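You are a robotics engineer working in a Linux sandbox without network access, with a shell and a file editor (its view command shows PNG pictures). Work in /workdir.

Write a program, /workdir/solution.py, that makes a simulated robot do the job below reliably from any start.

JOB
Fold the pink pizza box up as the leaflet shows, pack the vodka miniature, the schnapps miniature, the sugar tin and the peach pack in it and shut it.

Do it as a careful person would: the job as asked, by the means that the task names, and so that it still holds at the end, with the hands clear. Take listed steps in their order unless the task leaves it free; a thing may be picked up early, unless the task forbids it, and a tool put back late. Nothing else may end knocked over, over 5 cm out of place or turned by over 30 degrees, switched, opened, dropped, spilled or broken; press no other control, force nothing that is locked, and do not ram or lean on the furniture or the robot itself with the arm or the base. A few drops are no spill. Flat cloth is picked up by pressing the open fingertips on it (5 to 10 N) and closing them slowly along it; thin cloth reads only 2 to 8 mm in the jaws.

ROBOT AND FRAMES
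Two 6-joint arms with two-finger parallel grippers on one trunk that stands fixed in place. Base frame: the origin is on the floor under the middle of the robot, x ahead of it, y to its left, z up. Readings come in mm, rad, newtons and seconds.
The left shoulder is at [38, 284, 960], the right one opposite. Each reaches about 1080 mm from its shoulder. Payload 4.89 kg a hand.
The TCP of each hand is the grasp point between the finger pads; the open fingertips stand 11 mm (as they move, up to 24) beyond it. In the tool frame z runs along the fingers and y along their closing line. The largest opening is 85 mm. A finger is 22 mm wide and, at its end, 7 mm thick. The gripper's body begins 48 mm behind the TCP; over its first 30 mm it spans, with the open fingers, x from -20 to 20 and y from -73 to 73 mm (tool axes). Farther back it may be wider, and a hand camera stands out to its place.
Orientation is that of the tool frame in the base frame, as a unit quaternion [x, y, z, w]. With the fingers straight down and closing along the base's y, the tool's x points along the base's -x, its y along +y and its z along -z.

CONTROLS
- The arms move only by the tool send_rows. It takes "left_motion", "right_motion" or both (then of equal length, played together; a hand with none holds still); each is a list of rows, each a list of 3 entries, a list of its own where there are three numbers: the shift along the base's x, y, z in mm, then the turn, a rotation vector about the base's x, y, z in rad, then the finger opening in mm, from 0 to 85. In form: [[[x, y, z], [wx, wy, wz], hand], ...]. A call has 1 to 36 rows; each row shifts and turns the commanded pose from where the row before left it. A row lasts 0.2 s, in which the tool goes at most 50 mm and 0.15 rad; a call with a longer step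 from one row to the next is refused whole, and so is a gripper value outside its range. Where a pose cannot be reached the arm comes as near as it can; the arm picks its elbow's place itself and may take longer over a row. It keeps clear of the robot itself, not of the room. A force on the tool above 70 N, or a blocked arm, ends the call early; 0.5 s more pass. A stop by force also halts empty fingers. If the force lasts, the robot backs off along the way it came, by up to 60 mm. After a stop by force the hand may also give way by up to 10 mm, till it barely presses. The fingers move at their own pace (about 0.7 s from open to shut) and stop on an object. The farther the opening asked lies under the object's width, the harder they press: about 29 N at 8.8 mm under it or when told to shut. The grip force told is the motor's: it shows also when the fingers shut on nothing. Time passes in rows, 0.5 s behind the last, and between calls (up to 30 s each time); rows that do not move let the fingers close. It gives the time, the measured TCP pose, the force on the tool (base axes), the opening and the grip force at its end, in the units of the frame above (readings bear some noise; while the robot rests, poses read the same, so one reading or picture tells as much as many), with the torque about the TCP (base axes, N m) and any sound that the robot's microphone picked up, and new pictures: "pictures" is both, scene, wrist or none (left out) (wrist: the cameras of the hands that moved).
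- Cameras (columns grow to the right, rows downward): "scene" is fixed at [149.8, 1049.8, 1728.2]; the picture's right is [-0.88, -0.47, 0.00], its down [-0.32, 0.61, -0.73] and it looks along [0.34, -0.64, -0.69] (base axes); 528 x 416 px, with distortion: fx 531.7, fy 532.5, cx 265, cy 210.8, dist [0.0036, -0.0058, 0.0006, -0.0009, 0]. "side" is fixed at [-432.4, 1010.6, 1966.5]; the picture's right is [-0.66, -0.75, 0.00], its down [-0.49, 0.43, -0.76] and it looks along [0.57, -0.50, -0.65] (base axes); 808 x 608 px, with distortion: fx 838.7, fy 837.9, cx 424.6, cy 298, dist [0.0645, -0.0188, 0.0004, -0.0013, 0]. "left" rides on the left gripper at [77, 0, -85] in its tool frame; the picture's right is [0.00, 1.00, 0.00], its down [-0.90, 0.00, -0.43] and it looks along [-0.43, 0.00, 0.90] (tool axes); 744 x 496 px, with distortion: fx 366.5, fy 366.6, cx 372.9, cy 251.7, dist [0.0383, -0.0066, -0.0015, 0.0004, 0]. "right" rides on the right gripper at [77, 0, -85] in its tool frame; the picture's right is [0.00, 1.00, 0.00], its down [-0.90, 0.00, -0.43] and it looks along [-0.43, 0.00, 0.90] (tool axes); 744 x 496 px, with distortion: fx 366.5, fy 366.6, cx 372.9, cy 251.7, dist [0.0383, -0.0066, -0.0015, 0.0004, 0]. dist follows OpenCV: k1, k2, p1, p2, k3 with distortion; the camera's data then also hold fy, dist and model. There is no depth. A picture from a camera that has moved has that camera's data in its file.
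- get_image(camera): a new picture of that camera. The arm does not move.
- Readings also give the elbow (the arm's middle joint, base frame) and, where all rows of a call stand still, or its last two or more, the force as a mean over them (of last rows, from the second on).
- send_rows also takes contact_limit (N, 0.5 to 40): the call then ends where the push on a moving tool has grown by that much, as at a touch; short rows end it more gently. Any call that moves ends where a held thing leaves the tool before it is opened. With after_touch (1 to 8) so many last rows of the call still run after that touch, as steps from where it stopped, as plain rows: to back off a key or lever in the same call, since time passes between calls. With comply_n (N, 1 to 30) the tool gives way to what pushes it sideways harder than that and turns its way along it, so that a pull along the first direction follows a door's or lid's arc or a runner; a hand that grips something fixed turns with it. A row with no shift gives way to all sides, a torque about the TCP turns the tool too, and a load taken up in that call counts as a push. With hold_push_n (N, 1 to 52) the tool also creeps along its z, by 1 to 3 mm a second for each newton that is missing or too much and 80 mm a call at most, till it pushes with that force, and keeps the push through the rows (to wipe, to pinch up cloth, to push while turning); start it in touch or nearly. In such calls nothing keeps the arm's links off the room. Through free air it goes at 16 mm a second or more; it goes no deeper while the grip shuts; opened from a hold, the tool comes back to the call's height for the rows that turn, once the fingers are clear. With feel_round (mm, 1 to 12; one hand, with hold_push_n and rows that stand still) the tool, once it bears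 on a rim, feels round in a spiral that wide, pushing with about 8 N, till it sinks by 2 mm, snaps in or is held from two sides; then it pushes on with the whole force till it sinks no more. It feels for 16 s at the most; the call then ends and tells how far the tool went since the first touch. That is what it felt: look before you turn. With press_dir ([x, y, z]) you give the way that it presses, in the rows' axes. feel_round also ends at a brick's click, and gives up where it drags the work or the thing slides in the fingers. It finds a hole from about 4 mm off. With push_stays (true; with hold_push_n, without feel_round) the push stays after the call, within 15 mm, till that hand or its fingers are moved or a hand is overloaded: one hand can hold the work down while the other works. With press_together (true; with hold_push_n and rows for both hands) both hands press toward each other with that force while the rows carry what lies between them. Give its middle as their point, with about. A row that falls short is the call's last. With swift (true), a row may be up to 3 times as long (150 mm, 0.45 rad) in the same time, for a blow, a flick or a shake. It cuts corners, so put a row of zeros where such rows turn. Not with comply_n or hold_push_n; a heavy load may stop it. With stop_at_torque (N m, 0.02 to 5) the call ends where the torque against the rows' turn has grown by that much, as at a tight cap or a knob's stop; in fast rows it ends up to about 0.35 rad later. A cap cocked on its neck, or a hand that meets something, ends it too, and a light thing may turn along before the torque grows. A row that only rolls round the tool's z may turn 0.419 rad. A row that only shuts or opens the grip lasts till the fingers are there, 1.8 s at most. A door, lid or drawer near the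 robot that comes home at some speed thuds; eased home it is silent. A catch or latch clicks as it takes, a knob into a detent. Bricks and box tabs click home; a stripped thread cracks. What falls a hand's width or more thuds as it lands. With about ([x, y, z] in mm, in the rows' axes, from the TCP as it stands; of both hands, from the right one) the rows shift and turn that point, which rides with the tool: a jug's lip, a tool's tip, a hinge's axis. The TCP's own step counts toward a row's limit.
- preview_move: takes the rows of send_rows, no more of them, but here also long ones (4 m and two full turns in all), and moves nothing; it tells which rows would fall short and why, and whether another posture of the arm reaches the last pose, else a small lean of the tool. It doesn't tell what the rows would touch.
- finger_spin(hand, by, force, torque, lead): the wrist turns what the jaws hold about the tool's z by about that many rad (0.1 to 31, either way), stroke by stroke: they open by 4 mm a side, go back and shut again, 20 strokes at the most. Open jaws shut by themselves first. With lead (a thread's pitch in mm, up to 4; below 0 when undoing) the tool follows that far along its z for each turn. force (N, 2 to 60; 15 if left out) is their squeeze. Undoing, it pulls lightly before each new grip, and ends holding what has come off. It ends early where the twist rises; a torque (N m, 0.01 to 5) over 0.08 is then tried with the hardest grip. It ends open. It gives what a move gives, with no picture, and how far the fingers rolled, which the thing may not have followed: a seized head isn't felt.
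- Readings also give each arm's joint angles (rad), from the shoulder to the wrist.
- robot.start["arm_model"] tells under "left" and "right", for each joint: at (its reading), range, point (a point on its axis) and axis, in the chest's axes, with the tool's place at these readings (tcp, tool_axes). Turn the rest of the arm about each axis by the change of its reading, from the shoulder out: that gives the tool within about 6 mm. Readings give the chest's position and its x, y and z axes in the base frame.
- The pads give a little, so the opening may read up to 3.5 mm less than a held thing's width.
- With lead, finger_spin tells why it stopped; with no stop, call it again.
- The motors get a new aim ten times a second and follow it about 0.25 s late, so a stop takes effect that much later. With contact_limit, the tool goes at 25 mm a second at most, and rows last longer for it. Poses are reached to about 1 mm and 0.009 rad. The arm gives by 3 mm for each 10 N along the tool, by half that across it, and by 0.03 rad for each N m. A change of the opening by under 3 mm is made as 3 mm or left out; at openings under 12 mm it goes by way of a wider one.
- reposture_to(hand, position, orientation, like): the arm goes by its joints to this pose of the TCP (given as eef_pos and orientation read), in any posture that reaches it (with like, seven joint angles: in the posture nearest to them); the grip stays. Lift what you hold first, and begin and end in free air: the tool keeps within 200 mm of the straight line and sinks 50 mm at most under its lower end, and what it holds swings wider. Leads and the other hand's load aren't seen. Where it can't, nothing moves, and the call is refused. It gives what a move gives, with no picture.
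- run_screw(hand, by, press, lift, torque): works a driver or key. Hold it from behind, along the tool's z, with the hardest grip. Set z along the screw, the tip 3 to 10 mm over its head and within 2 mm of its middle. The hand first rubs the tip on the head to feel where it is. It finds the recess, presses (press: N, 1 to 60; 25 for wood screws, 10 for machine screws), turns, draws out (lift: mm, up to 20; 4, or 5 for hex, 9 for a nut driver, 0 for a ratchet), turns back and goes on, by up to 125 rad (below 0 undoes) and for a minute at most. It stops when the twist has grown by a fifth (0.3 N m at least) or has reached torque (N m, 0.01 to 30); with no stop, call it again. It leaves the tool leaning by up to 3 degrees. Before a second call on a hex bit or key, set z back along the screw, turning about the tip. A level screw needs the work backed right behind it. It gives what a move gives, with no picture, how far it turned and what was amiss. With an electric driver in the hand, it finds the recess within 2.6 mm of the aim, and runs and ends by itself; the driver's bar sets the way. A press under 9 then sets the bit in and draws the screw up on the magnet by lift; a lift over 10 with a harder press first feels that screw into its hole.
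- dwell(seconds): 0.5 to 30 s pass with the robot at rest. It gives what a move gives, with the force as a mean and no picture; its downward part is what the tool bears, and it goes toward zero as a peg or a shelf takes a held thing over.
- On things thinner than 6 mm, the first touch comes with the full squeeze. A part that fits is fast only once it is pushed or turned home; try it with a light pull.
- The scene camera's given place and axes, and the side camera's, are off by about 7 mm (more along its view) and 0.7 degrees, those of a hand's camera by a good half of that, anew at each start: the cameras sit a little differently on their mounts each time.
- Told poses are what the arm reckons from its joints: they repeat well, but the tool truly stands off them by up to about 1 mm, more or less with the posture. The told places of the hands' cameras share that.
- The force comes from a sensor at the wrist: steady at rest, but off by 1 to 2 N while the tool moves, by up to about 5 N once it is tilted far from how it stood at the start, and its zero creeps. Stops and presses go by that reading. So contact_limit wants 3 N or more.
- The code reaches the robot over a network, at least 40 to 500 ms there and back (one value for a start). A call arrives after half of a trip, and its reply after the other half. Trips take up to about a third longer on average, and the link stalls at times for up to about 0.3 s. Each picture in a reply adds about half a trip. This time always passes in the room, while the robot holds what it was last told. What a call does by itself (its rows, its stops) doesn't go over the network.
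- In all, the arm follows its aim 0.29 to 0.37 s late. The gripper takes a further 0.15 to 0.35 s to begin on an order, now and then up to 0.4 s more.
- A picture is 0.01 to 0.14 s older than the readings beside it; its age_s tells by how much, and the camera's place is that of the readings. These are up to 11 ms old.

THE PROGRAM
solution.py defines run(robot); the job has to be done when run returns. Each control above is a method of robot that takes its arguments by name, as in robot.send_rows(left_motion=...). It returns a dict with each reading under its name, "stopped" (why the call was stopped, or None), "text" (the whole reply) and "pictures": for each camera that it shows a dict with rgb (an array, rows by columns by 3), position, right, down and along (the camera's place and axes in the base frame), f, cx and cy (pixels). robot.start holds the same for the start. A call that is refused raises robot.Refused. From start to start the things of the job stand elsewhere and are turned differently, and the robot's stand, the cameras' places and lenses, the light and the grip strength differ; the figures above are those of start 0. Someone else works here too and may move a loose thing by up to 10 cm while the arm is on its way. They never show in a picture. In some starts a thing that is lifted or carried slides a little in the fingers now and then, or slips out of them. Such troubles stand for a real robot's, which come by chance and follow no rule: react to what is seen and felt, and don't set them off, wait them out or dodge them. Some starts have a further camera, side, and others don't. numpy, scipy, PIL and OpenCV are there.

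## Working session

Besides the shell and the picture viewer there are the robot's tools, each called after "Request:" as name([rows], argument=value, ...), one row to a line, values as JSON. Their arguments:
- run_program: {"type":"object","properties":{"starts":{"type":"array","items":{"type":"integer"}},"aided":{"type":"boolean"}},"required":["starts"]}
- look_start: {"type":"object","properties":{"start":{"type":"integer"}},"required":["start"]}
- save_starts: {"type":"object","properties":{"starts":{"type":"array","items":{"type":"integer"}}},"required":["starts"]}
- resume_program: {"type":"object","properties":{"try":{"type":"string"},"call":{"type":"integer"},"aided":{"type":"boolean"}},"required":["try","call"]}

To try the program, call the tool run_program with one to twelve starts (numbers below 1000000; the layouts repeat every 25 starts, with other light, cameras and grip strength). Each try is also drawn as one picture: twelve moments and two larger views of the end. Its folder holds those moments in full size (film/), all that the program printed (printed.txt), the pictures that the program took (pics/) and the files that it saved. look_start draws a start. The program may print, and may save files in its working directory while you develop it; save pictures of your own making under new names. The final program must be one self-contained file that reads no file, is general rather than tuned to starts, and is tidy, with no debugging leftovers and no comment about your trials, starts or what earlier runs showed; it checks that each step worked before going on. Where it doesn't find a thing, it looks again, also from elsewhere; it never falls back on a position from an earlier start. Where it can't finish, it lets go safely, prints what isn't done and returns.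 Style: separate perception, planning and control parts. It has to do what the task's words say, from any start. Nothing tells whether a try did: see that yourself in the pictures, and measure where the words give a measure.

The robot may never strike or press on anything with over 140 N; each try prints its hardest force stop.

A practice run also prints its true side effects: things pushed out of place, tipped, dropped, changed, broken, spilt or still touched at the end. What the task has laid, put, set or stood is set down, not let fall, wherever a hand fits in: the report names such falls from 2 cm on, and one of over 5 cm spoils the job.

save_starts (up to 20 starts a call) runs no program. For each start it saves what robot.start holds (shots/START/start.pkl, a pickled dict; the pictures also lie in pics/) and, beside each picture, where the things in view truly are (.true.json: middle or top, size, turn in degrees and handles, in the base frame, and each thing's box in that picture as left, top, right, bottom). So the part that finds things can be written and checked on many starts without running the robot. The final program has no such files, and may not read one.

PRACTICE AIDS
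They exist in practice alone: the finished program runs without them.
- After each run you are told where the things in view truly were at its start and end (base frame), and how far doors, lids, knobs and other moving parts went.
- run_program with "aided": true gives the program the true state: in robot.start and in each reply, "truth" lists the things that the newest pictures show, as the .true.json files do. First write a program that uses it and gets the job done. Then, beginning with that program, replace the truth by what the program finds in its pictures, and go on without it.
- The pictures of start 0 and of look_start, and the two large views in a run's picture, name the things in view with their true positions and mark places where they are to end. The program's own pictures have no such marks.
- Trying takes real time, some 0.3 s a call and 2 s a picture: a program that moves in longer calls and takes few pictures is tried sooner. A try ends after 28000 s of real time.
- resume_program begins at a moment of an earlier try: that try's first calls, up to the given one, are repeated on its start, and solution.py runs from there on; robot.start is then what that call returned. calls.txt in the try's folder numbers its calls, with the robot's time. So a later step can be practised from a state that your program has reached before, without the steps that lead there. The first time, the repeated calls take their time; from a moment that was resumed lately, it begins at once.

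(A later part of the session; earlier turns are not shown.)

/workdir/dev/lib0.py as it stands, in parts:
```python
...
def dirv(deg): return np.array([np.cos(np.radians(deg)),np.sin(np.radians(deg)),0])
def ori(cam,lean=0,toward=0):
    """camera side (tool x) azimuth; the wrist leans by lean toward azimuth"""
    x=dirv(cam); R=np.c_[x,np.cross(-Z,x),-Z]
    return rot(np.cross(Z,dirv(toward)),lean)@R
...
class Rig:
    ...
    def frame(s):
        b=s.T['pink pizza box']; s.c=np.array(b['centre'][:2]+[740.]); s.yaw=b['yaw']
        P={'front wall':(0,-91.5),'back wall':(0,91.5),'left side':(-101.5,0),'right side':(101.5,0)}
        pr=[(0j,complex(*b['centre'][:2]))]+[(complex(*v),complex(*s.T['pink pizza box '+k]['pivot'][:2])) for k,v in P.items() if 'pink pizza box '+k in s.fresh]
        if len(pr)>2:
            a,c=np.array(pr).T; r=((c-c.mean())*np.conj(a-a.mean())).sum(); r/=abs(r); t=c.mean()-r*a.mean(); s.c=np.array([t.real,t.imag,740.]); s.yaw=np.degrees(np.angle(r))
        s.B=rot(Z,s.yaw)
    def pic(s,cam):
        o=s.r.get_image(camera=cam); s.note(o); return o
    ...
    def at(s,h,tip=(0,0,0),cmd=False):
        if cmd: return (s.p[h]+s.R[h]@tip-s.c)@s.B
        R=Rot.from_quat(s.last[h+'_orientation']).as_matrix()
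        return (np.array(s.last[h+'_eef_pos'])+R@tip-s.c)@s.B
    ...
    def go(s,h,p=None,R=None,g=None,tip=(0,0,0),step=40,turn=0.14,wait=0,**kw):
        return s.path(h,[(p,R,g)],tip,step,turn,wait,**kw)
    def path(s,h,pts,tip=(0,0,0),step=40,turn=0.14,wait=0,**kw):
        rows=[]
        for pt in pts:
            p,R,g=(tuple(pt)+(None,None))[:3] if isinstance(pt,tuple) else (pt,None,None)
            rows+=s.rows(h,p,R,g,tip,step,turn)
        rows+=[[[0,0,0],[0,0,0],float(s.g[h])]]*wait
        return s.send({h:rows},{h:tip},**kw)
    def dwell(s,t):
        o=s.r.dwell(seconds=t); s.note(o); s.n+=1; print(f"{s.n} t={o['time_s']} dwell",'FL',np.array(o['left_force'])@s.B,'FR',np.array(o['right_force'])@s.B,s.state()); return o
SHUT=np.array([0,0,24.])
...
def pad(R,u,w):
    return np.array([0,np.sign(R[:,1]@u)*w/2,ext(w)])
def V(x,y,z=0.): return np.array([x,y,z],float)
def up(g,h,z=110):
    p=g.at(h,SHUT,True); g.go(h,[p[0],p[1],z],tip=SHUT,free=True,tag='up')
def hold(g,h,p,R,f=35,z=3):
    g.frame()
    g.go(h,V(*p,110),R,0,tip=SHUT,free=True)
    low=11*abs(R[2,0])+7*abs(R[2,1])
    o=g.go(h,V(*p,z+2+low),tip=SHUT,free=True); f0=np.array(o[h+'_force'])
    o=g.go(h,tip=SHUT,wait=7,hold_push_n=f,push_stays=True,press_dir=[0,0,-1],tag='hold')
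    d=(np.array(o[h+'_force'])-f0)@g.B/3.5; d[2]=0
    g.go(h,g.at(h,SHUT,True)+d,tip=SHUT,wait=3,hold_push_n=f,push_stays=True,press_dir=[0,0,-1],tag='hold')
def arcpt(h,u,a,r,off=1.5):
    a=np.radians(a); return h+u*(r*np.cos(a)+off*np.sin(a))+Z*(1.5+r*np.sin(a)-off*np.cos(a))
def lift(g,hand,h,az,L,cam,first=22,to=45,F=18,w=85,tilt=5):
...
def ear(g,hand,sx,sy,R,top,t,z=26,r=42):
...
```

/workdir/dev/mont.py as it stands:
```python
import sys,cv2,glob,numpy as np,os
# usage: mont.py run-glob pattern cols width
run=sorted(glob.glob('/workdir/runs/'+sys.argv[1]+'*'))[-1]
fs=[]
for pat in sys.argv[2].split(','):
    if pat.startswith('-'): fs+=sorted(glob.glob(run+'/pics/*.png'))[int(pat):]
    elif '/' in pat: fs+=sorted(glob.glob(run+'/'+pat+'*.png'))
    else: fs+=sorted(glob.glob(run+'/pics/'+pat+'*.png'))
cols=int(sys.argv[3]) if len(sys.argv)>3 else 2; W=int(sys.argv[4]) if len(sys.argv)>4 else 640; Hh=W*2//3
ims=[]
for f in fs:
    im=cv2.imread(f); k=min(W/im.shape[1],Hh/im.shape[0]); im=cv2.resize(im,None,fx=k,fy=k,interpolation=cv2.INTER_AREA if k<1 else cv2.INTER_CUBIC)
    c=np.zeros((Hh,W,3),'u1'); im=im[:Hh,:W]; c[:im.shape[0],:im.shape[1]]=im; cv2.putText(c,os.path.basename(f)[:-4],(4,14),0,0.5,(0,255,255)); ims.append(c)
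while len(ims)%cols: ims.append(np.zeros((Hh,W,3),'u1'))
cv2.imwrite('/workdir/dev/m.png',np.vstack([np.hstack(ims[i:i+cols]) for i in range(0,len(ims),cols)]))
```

View /workdir/runs/013_start0/film.png

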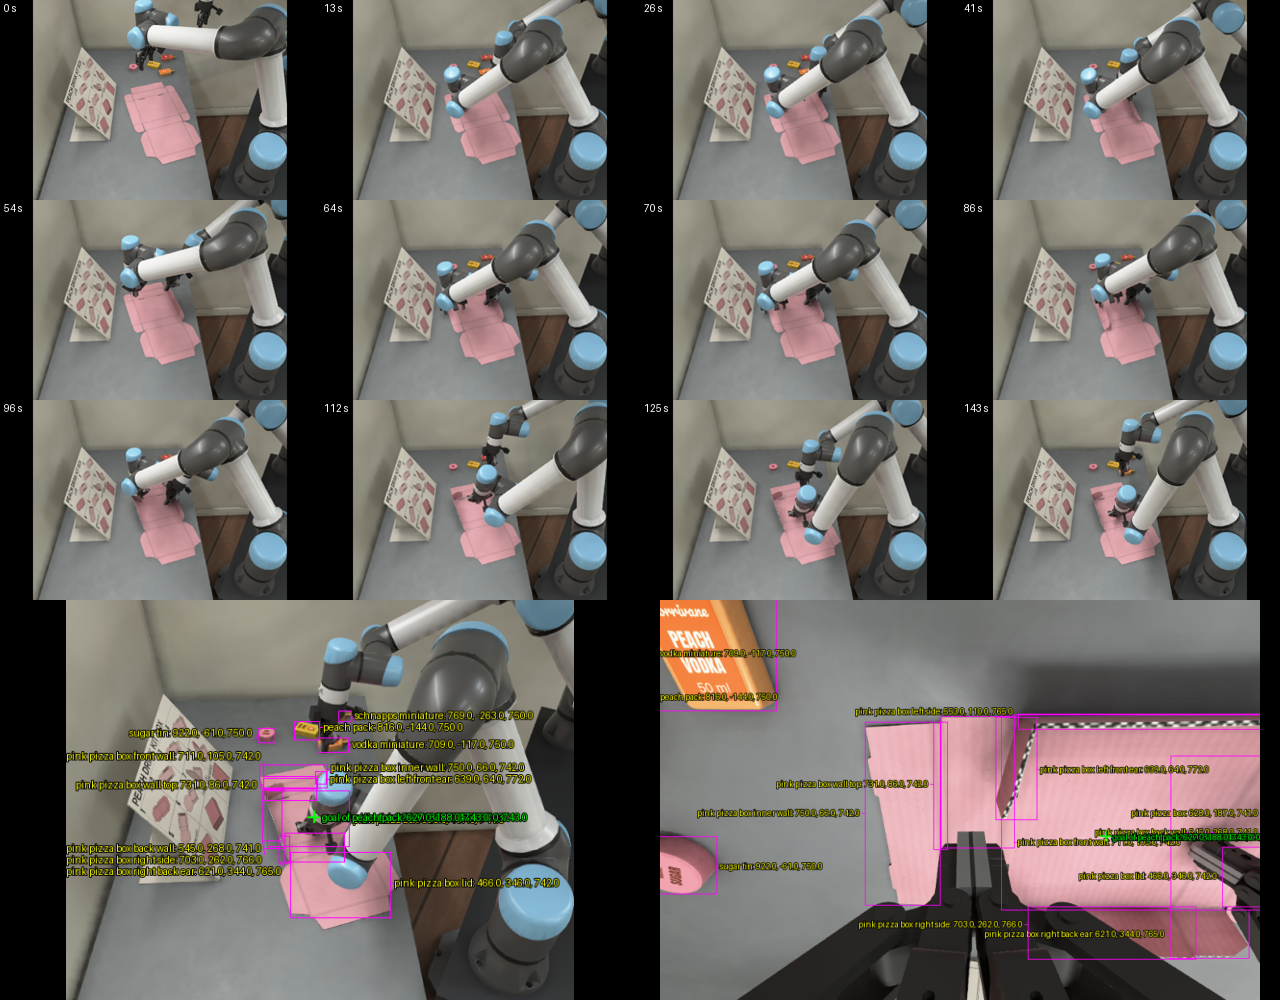

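```bash
cd /workdir; python3 -c "
import json
d=json.load(open('shots/0/pics/000_scene.true.json'))
for t in d['things']: print(t)
print([k for k in d])
"; ls runs/004_start4/pics | head -30
```

```text
{'name': 'pink pizza box', 'centre': [626.0, 184.0, 741.0], 'size': [203.0, 183.0, 3.0], 'yaw': 46.0, 'tilt': 0, 'foot_top_z': [740.0, 743.0], 'box': [210, 192, 304, 256]}
{'name': 'vodka miniature', 'centre': [709.0, -117.0, 750.0], 'size': [44.0, 94.0, 21.0], 'yaw': 136.0, 'tilt': 0, 'foot_top_z': [740.0, 761.0], 'box': [261, 142, 293, 159]}
{'name': 'pink pizza box inside', 'top': [625.0, 185.0, 743.0], 'size': [176.0, 146.0], 'yaw': 46.0}
{'name': 'schnapps miniature', 'centre': [769.0, -263.0, 750.0], 'size': [44.0, 94.0, 21.0], 'yaw': 128.0, 'tilt': 0, 'foot_top_z': [740.0, 761.0], 'box': [266, 114, 296, 128]}
{'name': 'sugar tin', 'centre': [922.0, -61.0, 750.0], 'size': [53.0, 53.0, 20.0], 'yaw': -158.0, 'tilt': 0, 'foot_top_z': [740.0, 760.0], 'box': [200, 133, 217, 148]}
{'name': 'peach pack', 'centre': [816.0, -144.0, 750.0], 'size': [48.0, 75.0, 20.0], 'yaw': 95.0, 'tilt': 0, 'foot_top_z': [740.0, 760.0], 'box': [237, 126, 265, 145]}
{'name': 'pink pizza box front wall', 'centre': [709.0, 102.0, 741.0], 'moves': 'turns', 'axis': [-0.7, -0.71, 0.0], 'pivot': [692.0, 120.0, 741.0], 'now': -0.0, 'shut_open': [90.0, 0.0], 'box': [205, 181, 280, 208]}
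{'name': 'pink pizza box right side', 'centre': [715.0, 274.0, 741.0], 'moves': 'turns', 'axis': [0.71, -0.7, 0.0], 'pivot': [697.0, 256.0, 741.0], 'now': 0.0, 'shut_open': [90.0, 0.0], 'box': [192, 209, 227, 261]}
{'name': 'pink pizza box wall top', 'centre': [729.0, 83.0, 741.0], 'moves': 'turns', 'axis': [-0.7, -0.71, 0.0], 'pivot': [726.0, 85.0, 741.0], 'now': -0.0, 'shut_open': [90.0, 0.0], 'box': [206, 180, 273, 196]}
{'name': 'pink pizza box right front ear', 'centre': [798.0, 191.0, 741.0], 'handles': [[811.0, 172.0, 741.0]], 'moves': 'turns', 'axis': [-0.7, -0.71, 0.0], 'pivot': [778.0, 212.0, 741.0], 'now': -0.0, 'shut_open': [90.0, 0.0], 'box': [189, 195, 209, 212]}
{'name': 'pink pizza box inner wall', 'centre': [749.0, 64.0, 741.0], 'handles': [[760.0, 52.0, 741.0]], 'moves': 'turns', 'axis': [-0.7, -0.71, 0.0], 'pivot': [731.0, 81.0, 741.0], 'now': 0.0, 'shut_open': [90.0, 0.0], 'box': [203, 171, 272, 194]}
{'name': 'pink pizza box back wall', 'centre': [543.0, 265.0, 741.0], 'moves': 'turns', 'axis': [0.7, 0.71, 0.0], 'pivot': [561.0, 248.0, 741.0], 'now': -0.0, 'shut_open': [90.0, 0.0], 'box': [228, 238, 311, 272]}
{'name': 'pink pizza box left side', 'centre': [538.0, 94.0, 741.0], 'moves': 'turns', 'axis': [-0.71, 0.7, 0.0], 'pivot': [555.0, 111.0, 741.0], 'now': 0.0, 'shut_open': [90.0, 0.0], 'box': [280, 190, 321, 237]}
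{'name': 'pink pizza box right back ear', 'centre': [632.0, 355.0, 741.0], 'handles': [[614.0, 367.0, 741.0]], 'moves': 'turns', 'axis': [0.7, 0.71, 0.0], 'pivot': [652.0, 336.0, 741.0], 'now': 0.0, 'shut_open': [90.0, 0.0], 'box': [209, 256, 232, 277]}
{'name': 'pink pizza box left front ear', 'centre': [622.0, 12.0, 741.0], 'handles': [[645.0, 3.0, 741.0]], 'moves': 'turns', 'axis': [-0.7, -0.71, 0.0], 'pivot': [600.0, 32.0, 741.0], 'now': -0.0, 'shut_open': [90.0, 0.0], 'box': [275, 177, 297, 193]}
{'name': 'leaflet', 'centre': [906.0, 353.0, 873.0], 'size': [420.0, 193.0, 265.0], 'yaw': -60.0, 'tilt': 0, 'foot_top_z': [740.0, 1005.0], 'box': [64, 97, 173, 296]}
['time_s', 'things']
000_left.json
000_left.png
000_right.json
000_right.png
000_scene.json
000_scene.png
000_side.json
000_side.png
001_left.json
001_left.png
002_left.json
002_left.png
003_left.json
003_left.png
005_left.json
005_left.png
006_left.json
006_left.png
008_left.json
008_left.png
008_scene.json
008_scene.png
009_left.json
009_left.png
010_left.json
010_left.png
011_left.json
011_left.png
013_left.json
013_left.png
```

```bash
cd /workdir/dev; cat >> lib0.py <<'EOF'
def tcp(R,u,w,p):
    return (np.array(p,float)-R@pad(R,u,w),R,float(w))
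EOF
cat lib0.py > ../solution.py; cat >> ../solution.py <<'EOF'
def run(robot):
    g=Rig(robot)
    up(g,'left',40)
    hold(g,'left',(0,40),ori(90,25,90),f=35)
    L=103.5
    h,u,tip=lift(g,'right',(0,-91.5),270,L,180,first=22,to=45,F=10)
    R=ori(180,5,270)
    h=V(0,-91.5,0)
    g.frame()
    g.path('right',[tcp(R,u,w,arcpt(h,u,a,r)) for a,r,w in zip(np.linspace(48,80,12),np.linspace(L-3,L-10,12),np.linspace(80,20,12))],step=12,wait=3,tag='raise',pictures='both')
    g.path('right',[tcp(R,u,20,arcpt(h,u,90,L-10))],step=8,wait=2,tag='raise')
    h2=V(0,-88,49.2)
    for a0,a1 in((95,120),(125,150),(155,180)):
        g.path('right',[tcp(R,u,20,arcpt(h2,u,a,42,off=4.5-3*(a-90)/90)) for a in np.linspace(a0,a1,4)],step=8,wait=2,tag='roll',pictures='both' if a1==180 else None)
    g.pic('left')
EOF
```

```text
(no output)
```

Request:
resume_program(try="runs/013_start0", call=54, aided=true)

```text
start 0: the program crashed; ended at 168 s after 13 calls; force stops 0; side effects: kit box is still touched; picture: runs/014_start0/film.png
truly, at the start (base frame, mm): pink pizza box middle [626.0, 184.0, 741.0], turned 46.0 degrees; vodka miniature middle [709.0, -117.0, 750.0], turned 136.0 degrees; pink pizza box inside top [625.0, 185.0, 743.0], turned 46.0 degrees; schnapps miniature middle [769.0, -263.0, 750.0], turned 128.0 degrees; sugar tin middle [922.0, -61.0, 750.0], turned -158.0 degrees; peach pack middle [816.0, -144.0, 750.0], turned 95.0 degrees; pink pizza box front wall middle [709.0, 102.0, 741.0], turned to -0.0 degrees (shut 90.0, open 0.0); pink pizza box right side middle [715.0, 274.0, 741.0], turned to 0.0 degrees (shut 90.0, open 0.0); pink pizza box wall top middle [729.0, 83.0, 741.0], turned to -0.0 degrees (shut 90.0, open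 0.0); pink pizza box right front ear middle [798.0, 191.0, 741.0], turned to -0.0 degrees (shut 90.0, open 0.0); pink pizza box inner wall middle [749.0, 64.0, 741.0], turned to 0.0 degrees (shut 90.0, open 0.0); pink pizza box back wall middle [543.0, 265.0, 741.0], turned to -0.0 degrees (shut 90.0, open 0.0); pink pizza box left side middle [538.0, 94.0, 741.0], turned to 0.0 degrees (shut 90.0, open 0.0); pink pizza box right back ear middle [632.0, 355.0, 741.0], turned to 0.0 degrees (shut 90.0, open 0.0); pink pizza box left front ear middle [622.0, 12.0, 741.0], turned to -0.0 degrees (shut 90.0, open 0.0); leaflet middle [906.0, 353.0, 873.0], turned -60.0 degrees
truly, at the end (base frame, mm): pink pizza box middle [628.0, 187.0, 741.0], turned 45.0 degrees; vodka miniature middle [709.0, -117.0, 750.0], turned 136.0 degrees; pink pizza box inside top [627.0, 188.0, 743.0], turned 45.0 degrees; schnapps miniature middle [769.0, -263.0, 750.0], turned 128.0 degrees; sugar tin middle [922.0, -61.0, 750.0], turned -158.0 degrees; peach pack middle [816.0, -144.0, 750.0], turned 95.0 degrees; pink pizza box back wall middle [545.0, 269.0, 741.0], turned to 0.0 degrees (shut 90.0, open 0.0); pink pizza box front wall middle [711.0, 105.0, 742.0], turned to 0.1 degrees (shut 90.0, open 0.0); pink pizza box wall top middle [731.0, 86.0, 742.0], turned to -0.2 degrees (shut 90.0, open 0.0); pink pizza box left front ear middle [639.0, 64.0, 772.0], turned to 77.8 degrees (shut 90.0, open 0.0); pink pizza box inner wall middle [750.0, 66.0, 742.0], turned to 0.1 degrees (shut 90.0, open 0.0); pink pizza box right front ear middle [749.0, 177.0, 771.0], turned to 79.6 degrees (shut 90.0, open 0.0); pink pizza box left side middle [553.0, 111.0, 765.0], turned to 76.2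 degrees (shut 90.0, open 0.0); pink pizza box right side middle [703.0, 262.0, 766.0], turned to 79.0 degrees (shut 90.0, open 0.0); pink pizza box left back ear middle [470.0, 192.0, 765.0], turned to 0.0 degrees (shut 90.0, open 0.0); pink pizza box right back ear middle [621.0, 344.0, 765.0], turned to -0.9 degrees (shut 90.0, open 0.0)
truly, parts that move: pink pizza box front wall turns from 90 (shut) to 0 (open) degrees: -0 at the start, -0 to 0.1 on the way, 0.1 at the end; pink pizza box right side turns from 90 (shut) to 0 (open) degrees: 0 at the start, 0 to 136.6 on the way, 79 at the end; pink pizza box wall top turns from 90 (shut) to 0 (open) degrees: -0 at the start, -0.2 to -0 on the way, -0.2 at the end; pink pizza box right front ear turns from 90 (shut) to 0 (open) degrees: -0 at the start, -4.3 to 135.1 on the way, 79.6 at the end; pink pizza box inner wall turns from 90 (shut) to 0 (open) degrees: 0 at the start, 0 to 0.1 on the way, 0.1 at the end; pink pizza box back wall turns from 90 (shut) to 0 (open) degrees: -0 at the start, -0 to -0 on the way, 0 at the end; pink pizza box left side turns from 90 (shut) to 0 (open) degrees: 0 at the start, 0 to 132.3 on the way, 76.2 at the end; pink pizza box right back ear turns from 90 (shut) to 0 (open) degrees: 0 at the start, -4.3 to 0 on the way, -0.9 at the end
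1 t=144.0 up L [ 8.2 75.6 29.9] e[-0.9  0.8 -0.1] g0.0 FL [ 0.7 -1.4 -0.2] FR [-0.1  0.1 -0.5] box [0. 0. 2.] -0 t0 LS=76.2 RS=79.0 LFE=77.8 RBE=-0.9
4 t=148.8 hold L [-0.6 40.2  7.1] e[0. 0. 0.] g0.0 FL [-3.8  3.  34.6] FR [-0.1  0.1 -0.6] box [0. 0. 1.] -0 t0 LS=76.2 RS=79.0 LFE=77.8 RFE=79.7 RBE=-0.9
5 t=150.3 hold L [-0.6 40.1  7.1] e[0. 0. 0.] g0.0 FL [-0.1 -0.9 35.6] FR [-0.1 -0.1 -0.1] box [0. 0. 1.] -0 t0 LS=76.2 RS=79.0 LFE=77.8 RFE=79.7 RBE=-0.9
8 t=154.3 ! R [   0.3 -200.2    1.5] e[0. 0. 0.] g85.2 FL [-0.  -0.7 35.4] FR [-0.2  0.4  1.5] box [0. 0. 1.] -0 t0 LS=76.2 RS=79.0 LFE=77.8 RFE=79.7 RBE=-0.9
9 t=156.1 ! R [  -0.  -194.8    1.2] e[0. 0. 0.] g85.2 FL [-0.1 -0.7 35.8] FR [-0.9 -1.3  0. ] box [0. 0. 1.] -0 t0 LS=76.2 RS=79.0 LFE=77.8 RFE=79.7 RBE=-0.9
10 t=159.2 first R [  -0.1 -183.7   39.8] e[0. 0. 0.] g85.2 FL [-0.3 -0.1 35.5] FR [-0.1 -0.1 -0.8] box [0. 0. 1.] -0 t0 LS=76.2 RS=79.0 LFE=77.8 RFE=79.7 RBE=-0.9
11 t=161.1 down R [  -0.4 -200.4    1.6] e[-0.3  1.   0.3] g85.2 FL [-0.  -0.1 35.6] FR [-0.1 -0.1 -0.2] box [0. 0. 1.] -0 t0 LS=76.2 RS=79.0 LFE=77.8 RFE=79.6 RBE=-0.9
12 t=163.2 ! R [   1.2 -191.7    3.5] e[0. 0. 0.] g85.5 FL [-0.1 -0.3 35.6] FR [0.  0.4 1.9] box [0. 0. 1.] -0 t0 LS=76.2 RS=79.0 LFE=77.8 RFE=79.6 RBE=-0.9
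13 t=167.7 second R [  -1.  -161.1   70.7] e[-1.  -0.8 -1.9] g85.2 FL [-0.2 -0.1 35.6] FR [ 0.1  0.1 -0.6] box [0. 0. 1.] -0 t0 LS=76.2 RS=79.0 LFE=77.8 RFE=79.6 RBE=-0.9
Traceback (most recent call last):
  File "solution.py", line 151, in run
    h,u,tip=lift(g,'right',(0,-91.5),270,L,180,first=22,to=45,F=10)
            ~~~~^^^^^^^^^^^^^^^^^^^^^^^^^^^^^^^^^^^^^^^^^^^^^^^^^^^
  File "solution.py", line 125, in lift
    assert np.array(o[hand+'_force'])@g.B@u>2
           ^^^^^^^^^^^^^^^^^^^^^^^^^^^^^^^^^^
AssertionError
```

```bash
cd /workdir/dev; cat ../runs/014_start0/calls.txt | tail -14; cat lib0.py > ../solution.py; cat >> ../solution.py <<'EOF'
def run(robot):
    g=Rig(robot)
    up(g,'left',40)
    hold(g,'left',(0,40),ori(90,25,90),f=35)
    L=103.5; hand='right'; az=270; cam=180; w=85
    g.frame()
    u=dirv(az); R=ori(cam,3,az); tip=pad(R,u,w); h=V(0,-91.5)
    g.go(hand,h+u*(L+5)+Z*110,R,w,tip=tip,free=True)
    for d in (-10,-4,-2,-1,5):
        g.go(hand,h+u*(L+d)+Z*7,tip=tip,free=True)
        g.go(hand,h+u*(L+d)-Z*3,tip=tip,step=2,contact_limit=3,tag=f'probe{d}')
    z=g.at(hand,tip)[2]; h=h+Z*(z-0.8)
    g.go(hand,arcpt(h,u,0,L-8),tip=tip,step=2,contact_limit=5)
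    h=h+u*((g.at(hand,tip)-h)@u-L)
    kw=dict(tip=tip,hold_push_n=12,press_dir=list(map(float,-g.B@u)),push_stays=True,tag='first')
    g.path(hand,[arcpt(h,u,0,L)]*4,**kw)
    for a0 in range(0,30,5):
        d=g.at(hand,tip,True)-arcpt(h,u,a0,L)
        g.path(hand,[(arcpt(h,u,a,L)+d,ori(cam,3+a,az)) for a in np.linspace(a0,a0+5,4)[1:]],**kw)
    g.pic('right')
EOF
```

```text
54 143.1 s send_rows
55 144.0 s send_rows
56 145.3 s send_rows
57 146.6 s send_rows
58 148.8 s send_rows
59 150.3 s send_rows
60 151.6 s send_rows
61 152.9 s send_rows
62 154.3 s send_rows
63 156.1 s send_rows
64 159.2 s send_rows
65 161.1 s send_rows
66 163.2 s send_rows
67 167.7 s send_rows
```

Request:
resume_program(try="runs/013_start0", call=54, aided=true)

```text
start 0: the program ran to its end; ended at 176 s after 25 calls; force stops 0; side effects: kit box is still touched; kit box inner is still touched; picture: runs/015_start0/film.png
truly, at the start (base frame, mm): pink pizza box middle [626.0, 184.0, 741.0], turned 46.0 degrees; vodka miniature middle [709.0, -117.0, 750.0], turned 136.0 degrees; pink pizza box inside top [625.0, 185.0, 743.0], turned 46.0 degrees; schnapps miniature middle [769.0, -263.0, 750.0], turned 128.0 degrees; sugar tin middle [922.0, -61.0, 750.0], turned -158.0 degrees; peach pack middle [816.0, -144.0, 750.0], turned 95.0 degrees; pink pizza box front wall middle [709.0, 102.0, 741.0], turned to -0.0 degrees (shut 90.0, open 0.0); pink pizza box right side middle [715.0, 274.0, 741.0], turned to 0.0 degrees (shut 90.0, open 0.0); pink pizza box wall top middle [729.0, 83.0, 741.0], turned to -0.0 degrees (shut 90.0, open 0.0); pink pizza box right front ear middle [798.0, 191.0, 741.0], turned to -0.0 degrees (shut 90.0, open 0.0); pink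 pizza box inner wall middle [749.0, 64.0, 741.0], turned to 0.0 degrees (shut 90.0, open 0.0); pink pizza box back wall middle [543.0, 265.0, 741.0], turned to -0.0 degrees (shut 90.0, open 0.0); pink pizza box left side middle [538.0, 94.0, 741.0], turned to 0.0 degrees (shut 90.0, open 0.0); pink pizza box right back ear middle [632.0, 355.0, 741.0], turned to 0.0 degrees (shut 90.0, open 0.0); pink pizza box left front ear middle [622.0, 12.0, 741.0], turned to -0.0 degrees (shut 90.0, open 0.0); leaflet middle [906.0, 353.0, 873.0], turned -60.0 degrees
truly, at the end (base frame, mm): pink pizza box middle [627.0, 187.0, 741.0], turned 45.0 degrees; vodka miniature middle [709.0, -117.0, 750.0], turned 136.0 degrees; pink pizza box inside top [626.0, 188.0, 743.0], turned 45.0 degrees; schnapps miniature middle [769.0, -263.0, 750.0], turned 128.0 degrees; sugar tin middle [922.0, -61.0, 750.0], turned -158.0 degrees; peach pack middle [816.0, -144.0, 750.0], turned 95.0 degrees; pink pizza box inner wall middle [739.0, 76.0, 784.0], turned to 10.1 degrees (shut 90.0, open 0.0); pink pizza box wall top middle [726.0, 89.0, 763.0], turned to 17.3 degrees (shut 90.0, open 0.0); pink pizza box back wall middle [545.0, 269.0, 741.0], turned to 0.0 degrees (shut 90.0, open 0.0); pink pizza box front wall middle [709.0, 107.0, 751.0], turned to 23.0 degrees (shut 90.0, open 0.0); pink pizza box left front ear middle [638.0, 64.0, 772.0], turned to 77.8 degrees (shut 90.0, open 0.0); pink pizza box right front ear middle [749.0, 177.0, 771.0], turned to 79.6 degrees (shut 90.0, open 0.0); pink pizza box left side middle [552.0, 111.0, 765.0], turned to 76.2 degrees (shut 90.0, open 0.0); pink pizza box right side middle [702.0, 263.0, 766.0], turned to 79.0 degrees (shut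 90.0, open 0.0); pink pizza box left back ear middle [470.0, 193.0, 765.0], turned to 0.0 degrees (shut 90.0, open 0.0); pink pizza box right back ear middle [621.0, 344.0, 765.0], turned to -0.9 degrees (shut 90.0, open 0.0)
truly, parts that move: pink pizza box front wall turns from 90 (shut) to 0 (open) degrees: -0 at the start, -0 to 23 on the way, 23 at the end; pink pizza box right side turns from 90 (shut) to 0 (open) degrees: 0 at the start, 0 to 79 on the way, 79 at the end; pink pizza box wall top turns from 90 (shut) to 0 (open) degrees: -0 at the start, -0 to 19.7 on the way, 17.3 at the end; pink pizza box right front ear turns from 90 (shut) to 0 (open) degrees: -0 at the start, -0 to 79.7 on the way, 79.6 at the end; pink pizza box inner wall turns from 90 (shut) to 0 (open) degrees: 0 at the start, 0 to 14.5 on the way, 10.1 at the end; pink pizza box back wall turns from 90 (shut) to 0 (open) degrees: -0 at the start, -0 to -0 on the way, 0 at the end; pink pizza box left side turns from 90 (shut) to 0 (open) degrees: 0 at the start, 0 to 76.2 on the way, 76.2 at the end; pink pizza box right back ear turns from 90 (shut) to 0 (open) degrees: 0 at the start, -0.9 to 0 on the way, -0.9 at the end
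FE=77.8 RFE=79.7 RBE=-0.9
5 t=150.3 hold L [-0.1 39.3  7.1] e[0. 0. 0.] g0.0 FL [-0.  -1.  35.5] FR [-0.2 -0.1 -0.3] box [0. 0. 1.] -0 t0 LS=76.2 RS=79.0 LFE=77.8 RFE=79.7 RBE=-0.9
8 t=154.4 probe-10! R [   0.1 -185.4    4.3] e[0. 0. 0.] g85.2 FL [-0.1 -1.3 35.4] FR [ 0.1 -0.1 -0.1] box [0. 0. 1.] -0 t0 LS=76.2 RS=79.0 LFE=77.8 RFE=79.6 RBE=-0.9
10 t=156.6 probe-4! R [   0.2 -191.2    4.1] e[0. 0. 0.] g85.2 FL [-0.1 -1.2 35.3] FR [-0.4 -0.4 -0.7] box [0. 0. 1.] -0 t0 LS=76.2 RS=79.0 LFE=77.8 RFE=79.6 RBE=-0.9
12 t=158.8 probe-2! R [  -0.4 -192.8    4.2] e[0. 0. 0.] g85.2 FL [-0.2 -1.5 35.5] FR [-0.1 -0.1 -0.3] box [0. 0. 1.] -0 t0 LS=76.2 RS=79.0 LFE=77.8 RFE=79.6 RBE=-0.9
14 t=161.2 probe-1! R [   0.  -194.6    2.4] e[0. 0. 0.] g85.2 FL [-0.  -1.1 35.3] FR [ 0.1 -1.2 -0.8] box [0. 0. 1.] -0 t0 LS=76.2 RS=79.0 LFE=77.8 RFE=79.6 RBE=-0.9 FW=0.7
16 t=164.5 probe5! R [   0.2 -200.1    1.1] e[0. 0. 0.] g85.2 FL [-0.3 -1.3 35.4] FR [ 0.9 -0.2  1.3] box [0. 0. 1.] -0 t0 LS=76.2 RS=79.0 LFE=77.8 RFE=79.6 RBE=-0.9 FW=0.9
17 t=166.2 ! R [   0.9 -194.6    1.1] e[0. 0. 0.] g85.2 FL [-0.3 -1.3 35.4] FR [ 1.1 -2.1  0.9] box [0. 0. 1.] -0 t0 LS=76.2 RS=79.0 LFE=77.8 RFE=79.6 RBE=-0.9 FW=0.8
18 t=167.7 first R [   0.5 -194.2    0.9] e[0. 0. 0.] g85.5 FL [-0.5 -0.4 35.6] FR [  2.9 -10.9   0.8] box [0. 0. 1.] -0 t0 LS=76.2 RS=79.0 LFE=77.8 RFE=79.6 RBE=-0.9 FW=0.8
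19 t=169.0 first R [  -0.  -193.2   10.1] e[0. 0. 0.] g85.5 FL [-0.5  0.8 35.7] FR [ -0.3 -11.7  -0.5] box [0. 0. 1.] -0 t0 LS=76.2 RS=79.0 LFE=77.8 RFE=79.6 RBE=-0.9 FW=3.0 WT=3.1 IW=2.7
20 t=170.3 first R [  -0.  -191.1   19.8] e[0. 0. 0.] g85.5 FL [-0.1  1.3 35.6] FR [ -0.3 -10.4   0.3] box [0. 0. 1.] -0 t0 LS=76.2 RS=79.0 LFE=77.8 RFE=79.6 RBE=-0.9 FW=5.0 WT=6.7 IW=6.2
21 t=171.6 first R [  -0.2 -187.9   28.4] e[0. 0. 0.] g85.5 FL [-0.4  1.7 35.8] FR [ 0.  -8.4  0.2] box [0. 0. 1.] -0 t0 LS=76.2 RS=79.0 LFE=77.8 RFE=79.6 RBE=-0.9 FW=7.2 WT=9.8 IW=9.1
22 t=172.9 first R [  -0.1 -183.8   37.3] e[0. 0. 0.] g85.5 FL [-0.2  1.8 35.9] FR [ 0.2 -9.   1.1] box [0. 0. 1.] -0 t0 LS=76.2 RS=79.0 LFE=77.8 RFE=79.6 RBE=-0.9 FW=9.6 WT=13.3 IW=12.4
23 t=174.2 first R [  -0.2 -177.8   45.5] e[0. 0. 0.] g85.5 FL [-0.5  1.9 36.5] FR [-0.  -6.9  1. ] box [-1.  1.  1.] -0 t0 LS=76.2 RS=79.0 LFE=77.8 RFE=79.6 RBE=-0.9 FW=11.0 WT=19.7 IW=14.5
24 t=175.4 first R [  -0.6 -166.    51.8] e[0. 0. 0.] g85.2 FL [-0.7  1.1 35.5] FR [ 1.1 -0.2 -3. ] box [-1.  1.  1.] -0 t0 LS=76.2 RS=79.0 LFE=77.8 RFE=79.6 RBE=-0.9 FW=23.0 WT=17.3 IW=10.1
```

```bash
cd /workdir/dev; tail -3 ../runs/015_start0/calls.txt; cat lib0.py > ../solution.py; cat >> ../solution.py <<'EOF'
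def run(robot):
    g=Rig(robot)
    L=103.5; u=dirv(270)
    h=V(0,-91.5,0)
    g.frame()
    g.path('right',[tcp(ori(180,t,270),u,85,arcpt(h,u,a,r)) for a,r,t in zip(np.linspace(36,55,6),np.linspace(90,88,6),np.linspace(33,15,6))],step=12,wait=2,tag='raise')
    g.path('right',[tcp(ori(180,t,270),u,w,arcpt(h,u,a,88)) for a,t,w in zip(np.linspace(57,80,10),np.linspace(15,5,10),np.linspace(80,20,10))],step=12,wait=3,tag='raise',pictures='both')
    R=ori(180,5,270)
    g.path('right',[tcp(R,u,20,arcpt(h,u,90,88))],step=8,wait=2,tag='raise')
    h2=V(0,-88,49.2)
    for a0,a1 in((95,120),(125,150),(155,180)):
        g.path('right',[tcp(R,u,20,arcpt(h2,u,a,38,off=4.5-3*(a-90)/90)) for a in np.linspace(a0,a1,4)],step=8,wait=2,tag='roll',pictures='both' if a1==180 else None)
    g.pic('left')
EOF
```

```text
77 174.2 s send_rows
78 175.4 s send_rows
79 175.5 s get_image
```

Request:
resume_program(try="runs/015_start0", call=78, aided=true)

```text
start 0: the program ran to its end; ended at 189 s after 7 calls; force stops 0; side effects: kit box is still touched; kit box inner is still touched; picture: runs/016_start0/film.png
truly, at the start (base frame, mm): pink pizza box middle [626.0, 184.0, 741.0], turned 46.0 degrees; vodka miniature middle [709.0, -117.0, 750.0], turned 136.0 degrees; pink pizza box inside top [625.0, 185.0, 743.0], turned 46.0 degrees; schnapps miniature middle [769.0, -263.0, 750.0], turned 128.0 degrees; sugar tin middle [922.0, -61.0, 750.0], turned -158.0 degrees; peach pack middle [816.0, -144.0, 750.0], turned 95.0 degrees; pink pizza box front wall middle [709.0, 102.0, 741.0], turned to -0.0 degrees (shut 90.0, open 0.0); pink pizza box right side middle [715.0, 274.0, 741.0], turned to 0.0 degrees (shut 90.0, open 0.0); pink pizza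 box wall top middle [729.0, 83.0, 741.0], turned to -0.0 degrees (shut 90.0, open 0.0); pink pizza box right front ear middle [798.0, 191.0, 741.0], turned to -0.0 degrees (shut 90.0, open 0.0); pink pizza box inner wall middle [749.0, 64.0, 741.0], turned to 0.0 degrees (shut 90.0, open 0.0); pink pizza box back wall middle [543.0, 265.0, 741.0], turned to -0.0 degrees (shut 90.0, open 0.0); pink pizza box left side middle [538.0, 94.0, 741.0], turned to 0.0 degrees (shut 90.0, open 0.0); pink pizza box right back ear middle [632.0, 355.0, 741.0], turned to 0.0 degrees (shut 90.0, open 0.0); pink pizza box left front ear middle [622.0, 12.0, 741.0], turned to -0.0 degrees (shut 90.0, open 0.0); leaflet middle [906.0, 353.0, 873.0], turned -60.0 degrees
truly, at the end (base frame, mm): pink pizza box middle [628.0, 187.0, 741.0], turned 45.0 degrees; vodka miniature middle [709.0, -117.0, 750.0], turned 136.0 degrees; pink pizza box inside top [626.0, 189.0, 743.0], turned 45.0 degrees; schnapps miniature middle [769.0, -263.0, 750.0], turned 128.0 degrees; sugar tin middle [922.0, -61.0, 750.0], turned -158.0 degrees; peach pack middle [816.0, -144.0, 750.0], turned 95.0 degrees; pink pizza box inner wall middle [668.0, 147.0, 799.0], turned to 18.8 degrees (shut 90.0, open 0.0); pink pizza box wall top middle [687.0, 129.0, 792.0], turned to 52.6 degrees (shut 90.0, open 0.0); pink pizza box back wall middle [545.0, 269.0, 741.0], turned to 0.0 degrees (shut 90.0, open 0.0); pink pizza box front wall middle [691.0, 125.0, 766.0], turned to 96.1 degrees (shut 90.0, open 0.0); pink pizza box left front ear middle [621.0, 77.0, 771.0], turned to 121.7 degrees (shut 90.0, open 0.0); pink pizza box right front ear middle [738.0, 196.0, 771.0], turned to 123.8 degrees (shut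 90.0, open 0.0); pink pizza box left side middle [552.0, 111.0, 766.0], turned to 77.2 degrees (shut 90.0, open 0.0); pink pizza box right side middle [703.0, 263.0, 765.0], turned to 76.3 degrees (shut 90.0, open 0.0); pink pizza box left back ear middle [470.0, 193.0, 765.0], turned to 0.0 degrees (shut 90.0, open 0.0); pink pizza box right back ear middle [621.0, 345.0, 765.0], turned to -0.9 degrees (shut 90.0, open 0.0)
truly, parts that move: pink pizza box front wall turns from 90 (shut) to 0 (open) degrees: -0 at the start, -0 to 96.2 on the way, 96.1 at the end; pink pizza box right side turns from 90 (shut) to 0 (open) degrees: 0 at the start, 0 to 79 on the way, 76.3 at the end; pink pizza box wall top turns from 90 (shut) to 0 (open) degrees: -0 at the start, -0 to 52.6 on the way, 52.6 at the end; pink pizza box right front ear turns from 90 (shut) to 0 (open) degrees: -0 at the start, -0 to 123.8 on the way, 123.8 at the end; pink pizza box inner wall turns from 90 (shut) to 0 (open) degrees: 0 at the start, 0 to 18.8 on the way, 18.8 at the end; pink pizza box back wall turns from 90 (shut) to 0 (open) degrees: -0 at the start, -0 to -0 on the way, 0 at the end; pink pizza box left side turns from 90 (shut) to 0 (open) degrees: 0 at the start, 0 to 77.2 on the way, 77.2 at the end; pink pizza box right back ear turns from 90 (shut) to 0 (open) degrees: 0 at the start, -0.9 to 0 on the way, -0.9 at the end
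1 t=177.7 raise R [  -0.1 -103.2   93.8] e[-0.1  1.7 -0.1] g85.2 FL [-0.6  1.6 36. ] FR [-0.1 -1.3 -2. ] box [-0.  0.  1.] -0 t0 LS=76.2 RS=79.0 LFE=77.8 RFE=79.6 RBE=-0.9 FW=46.7 WT=15.2 IW=8.4
2 t=181.0 raise R [  0.2 -99.1 113. ] e[0.2 1.3 0.3] g20.1 FL [-0.5  1.5 35.7] FR [-0.1 -1.8 -0.6] box [ 0. -1.  1.] -0 t0 LS=74.6 RS=77.2 LFE=84.3 RFE=85.0 RBE=-0.9 FW=73.7 WT=12.1 IW=5.7
3 t=182.6 raise R [  0.5 -84.  114.7] e[0.5 1.1 0.4] g20.1 FL [-0.5  1.5 35.5] FR [ 0.6 -2.   0.5] box [ 0. -1.  1.] -0 t0 LS=74.6 RS=77.2 LFE=87.6 RFE=87.8 RBE=-0.9 FW=83.6 WT=11.9 IW=5.5
4 t=184.5 roll R [  0.6 -63.5 110.9] e[0.6 0.7 0.8] g20.1 FL [-0.4  1.6 35.7] FR [ 0.7 -2.8  0.9] box [ 0. -1.  1.] -0 t0 LS=74.6 RS=77.1 LFE=104.4 RFE=107.7 RBE=-0.9 FW=93.9 WT=16.3 IW=8.4
5 t=186.5 roll R [  0.5 -47.2  99. ] e[0.5 1.3 2.4] g20.1 FL [-0.1  1.6 35.2] FR [-1.7 -2.   3.9] box [ 0. -1.  1.] -0 t0 LS=73.5 RS=76.4 LFE=112.9 RFE=121.2 RBE=-0.9 FW=95.8 WT=38.7 IW=12.7
6 t=188.4 roll R [  0.6 -43.3  86.2] e[ 0.6 -1.1  9.2] g21.3 FL [ 0.5  0.9 34.9] FR [-4.5 -5.3 17.7] box [ 0. -1.  1.] -0 t0 LS=77.1 RS=76.2 LFE=121.5 RFE=123.7 RBE=-0.9 FW=96.2 WT=52.4 IW=18.7
```

```bash
cd /workdir/dev; ls ../runs/016_start0/pics/*.png; python3 mont.py 016 -7 3 620
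```

```text
../runs/016_start0/pics/107_right.png
../runs/016_start0/pics/107_scene.png
../runs/016_start0/pics/111_right.png
../runs/016_start0/pics/111_scene.png
../runs/016_start0/pics/112_left.png
```

View /workdir/dev/m.png

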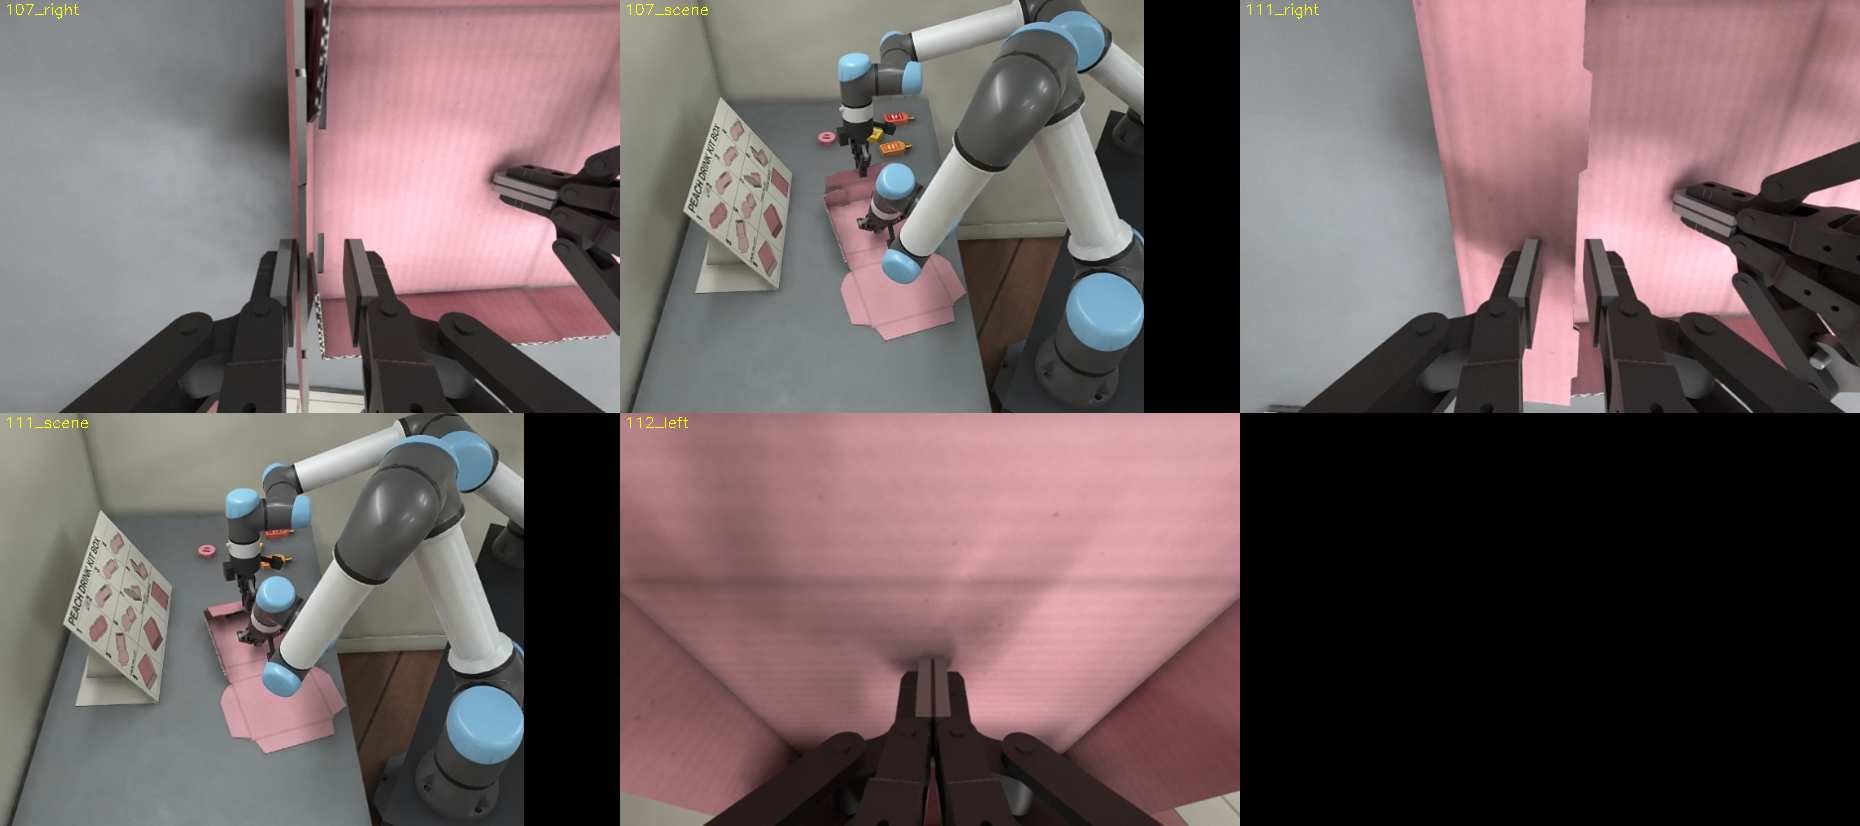

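```bash
cd /workdir; grep -E "(LS|RS)=1[2-9][0-9]" runs/0*/printed.txt | cut -c1-230
```

```text
runs/008_start0/printed.txt:6 t=123.9 a=130 L [77.5  0.1 34.6] e[0.5 0.1 1.5] g0.0 FL [ 2.5 -0.3  4.2] FR [-3.9  2.  19.1] box [0. 0. 1.] 0 t0 RS=125.6
runs/008_start0/printed.txt:8 t=132.7 a=150 L [69.7 -0.7 27.6] e[ 2.1 -0.7  4.8] g0.0 FL [4.2 1.3 9.4] FR [-3.7  1.8 18.8] box [0. 0. 1.] 0 t0 RS=140.2 RFE=-10.9 RBE=-10.9
runs/008_start0/printed.txt:10 t=142.5 a=165 L [66.4 -0.6 22.6] e[ 3.2 -0.6  9.3] g0.0 FL [ 3.5  2.3 19.6] FR [-3.9  0.6 20.2] box [0. 0. 1.] 0 t0 RS=148.6 RFE=-32.6 RBE=-32.5
runs/009_start0/printed.txt:11 t=136.7 a=125 L [80.2 -0.  37.6] e[ 0.4 -0.   2.5] g0.0 FL [0.6 0.1 8. ] FR [-4.1  0.9 20.5] box [0. 0. 1.] 0 t0 RS=121.1
runs/009_start0/printed.txt:13 t=141.0 a=125 L [80.1 -0.4 37.5] e[ 0.3 -0.4  2.4] g0.0 FL [-0.3  0.3  9.2] FR [-3.   1.1 20.1] box [0. 0. 1.] 0 t0 RS=121.4
runs/009_start0/printed.txt:14 t=156.6 dwell FL [-0.4  0.   8.6] FR [-2.7  0.8 20. ] box [ 1. -1.  1.] 0 t0 RS=122.3
runs/013_start0/printed.txt:13 t=29.1 over R [-74.1  -0.2  29.8] e[-3.7 -0.2  3.3] g84.3 FL [12.2 -1.2 38.7] FR [-25.9  -0.2  11.7] box [ 3. -1.  1.] -1 t0 LS=132.2
runs/013_start0/printed.txt:14 t=33.1 dwell FL [12.6 -1.2 38.7] FR [-25.5   0.   11.2] box [ 3. -1.  1.] -1 t0 LS=132.3
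runs/013_start0/printed.txt:15 t=37.2 dwell FL [13.4 -1.  38.6] FR [-25.2   0.2  11. ] box [4. 0. 1.] -1 t0 LS=132.3
runs/013_start0/printed.txt:16 t=41.3 dwell FL [13.6 -0.8 38.6] FR [-24.5   0.2  10.5] box [4. 0. 1.] -1 t0 LS=132.3
runs/013_start0/printed.txt:17 t=45.4 dwell FL [14.1 -1.  38.4] FR [-24.3   0.1  10.2] box [4. 0. 1.] -1 t0 LS=132.3
runs/013_start0/printed.txt:33 t=77.9 over L [74.  -0.1 28. ] e[ 1.7 -0.1  1.9] g85.5 FL [3.7 1.8 5.9] FR [-1.8  2.6 40.9] box [-1.  0.  1.] -0 t0 LS=78.6 RS=135.9 RFE=-2.6 RBE=-2.6
runs/013_start0/printed.txt:34 t=81.9 dwell FL [3.  1.4 5.7] FR [-1.4  2.4 41.2] box [-1.  0.  1.] -0 t0 LS=78.6 RS=136.5 RFE=-4.1 RBE=-4.1
runs/013_start0/printed.txt:35 t=86.0 dwell FL [2.9 1.5 5.4] FR [-1.7  2.4 41. ] box [-1.  0.  1.] -0 t0 LS=78.6 RS=136.6 RFE=-4.3 RBE=-4.3
```

```bash
cd /workdir/dev; cat >> lib0.py <<'EOF'
def over2(g,hand,h,az,cam,L,top,t,tilt=5):
    u=dirv(az); R=ori(cam,tilt,az); r=L-11
    g.path(hand,[tcp(R,u,w,arcpt(h,u,a,rr)) for a,rr,w in zip(np.linspace(50,85,8),np.linspace(L-4,r,8),np.linspace(78,24,8))],step=15,wait=2,tag='raise')
    g.path(hand,[tcp(R,u,24,arcpt(h,u,a,r)) for a in np.linspace(95,top,8)],step=8,wait=2,tag='over')
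    for i in range(t//4): g.dwell(3.5)
    g.path(hand,[tcp(R,u,24,arcpt(h,u,a,r)) for a in (140,120,100,85,75)]+[tcp(R,u,24,h+u*12+Z*110)],step=20,free=True,tag='released')
def lift2(g,hand,h,az,L,cam,F=12,w=85):
    g.frame()
    u=dirv(az); R=ori(cam,3,az); tip=pad(R,u,w); h=V(*h)
    g.go(hand,h+u*(L+5)+Z*110,R,w,tip=tip,free=True)
    g.go(hand,h+u*(L+5)+Z*4,tip=tip,free=True)
    g.go(hand,h+u*(L+5)-Z*3,tip=tip,step=2,contact_limit=3)
    z=g.at(hand,tip)[2]; h=h+Z*(z-0.8)
    g.go(hand,arcpt(h,u,0,L-8),tip=tip,step=2,contact_limit=5)
    h=h+u*((g.at(hand,tip)-h)@u-L)
    kw=dict(tip=tip,hold_push_n=F,press_dir=list(map(float,-g.B@u)),push_stays=True,tag='first')
    g.path(hand,[arcpt(h,u,0,L)]*4+[(arcpt(h,u,a,L-0.011*a*a),ori(cam,3+a,az)) for a in np.linspace(0,24,13)[1:]],**kw)
    return h,u
EOF
cat lib0.py > ../solution.py; cat >> ../solution.py <<'EOF'
def run(robot):
    g=Rig(robot)
    hold(g,'left',(70,0),ori(90,15,45),f=40)
    h,u,tip=lift(g,'right',(-101.5,0),180,49,270)
    over2(g,'right',h,180,270,49,160,12)
    up(g,'left'); g.go('left',[110,20,130],ori(90),tip=SHUT,free=True)
    hold(g,'right',(-55,0),ori(180,28,180),f=40)
    h,u,tip=lift(g,'left',(101.5,0),0,49,90)
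    over2(g,'left',h,0,90,49,160,8)
    ear(g,'left',1,-1,ori(45,5,45),145,8)
    up(g,'right'); g.go('right',[-120,-130,130],ori(180,10,180),tip=SHUT,free=True)
    hold(g,'left',(10,60),ori(90,25,90),f=35)
    ear(g,'right',-1,-1,ori(180,10,180),145,8)
    h,u=lift2(g,'right',(0,-91.5),270,103.5,180)
    g.frame(); h=V(0,-91.5,0)
    g.path('right',[tcp(ori(180,t,270),u,85,arcpt(h,u,a,r)) for a,r,t in zip(np.linspace(31,55,6),np.linspace(90,88,6),np.linspace(33,15,6))],step=12,wait=2,tag='raise')
    g.path('right',[tcp(ori(180,t,270),u,w,arcpt(h,u,a,88)) for a,t,w in zip(np.linspace(57,80,10),np.linspace(15,5,10),np.linspace(80,20,10))],step=12,wait=3,tag='raise',pictures='wrist')
    R=ori(180,5,270)
    g.path('right',[tcp(R,u,20,arcpt(h,u,90,88))],step=8,wait=2,tag='raise')
    h2=V(0,-90,49.2)
    for a0,a1 in((95,120),(125,150),(155,175)):
        g.path('right',[tcp(R,u,20,arcpt(h2,u,a,38,off=4.5-3*(a-90)/90)) for a in np.linspace(a0,a1,4)],step=8,wait=2,tag='roll',pictures='both' if a1==175 else None)
EOF
```

```text
(no output)
```

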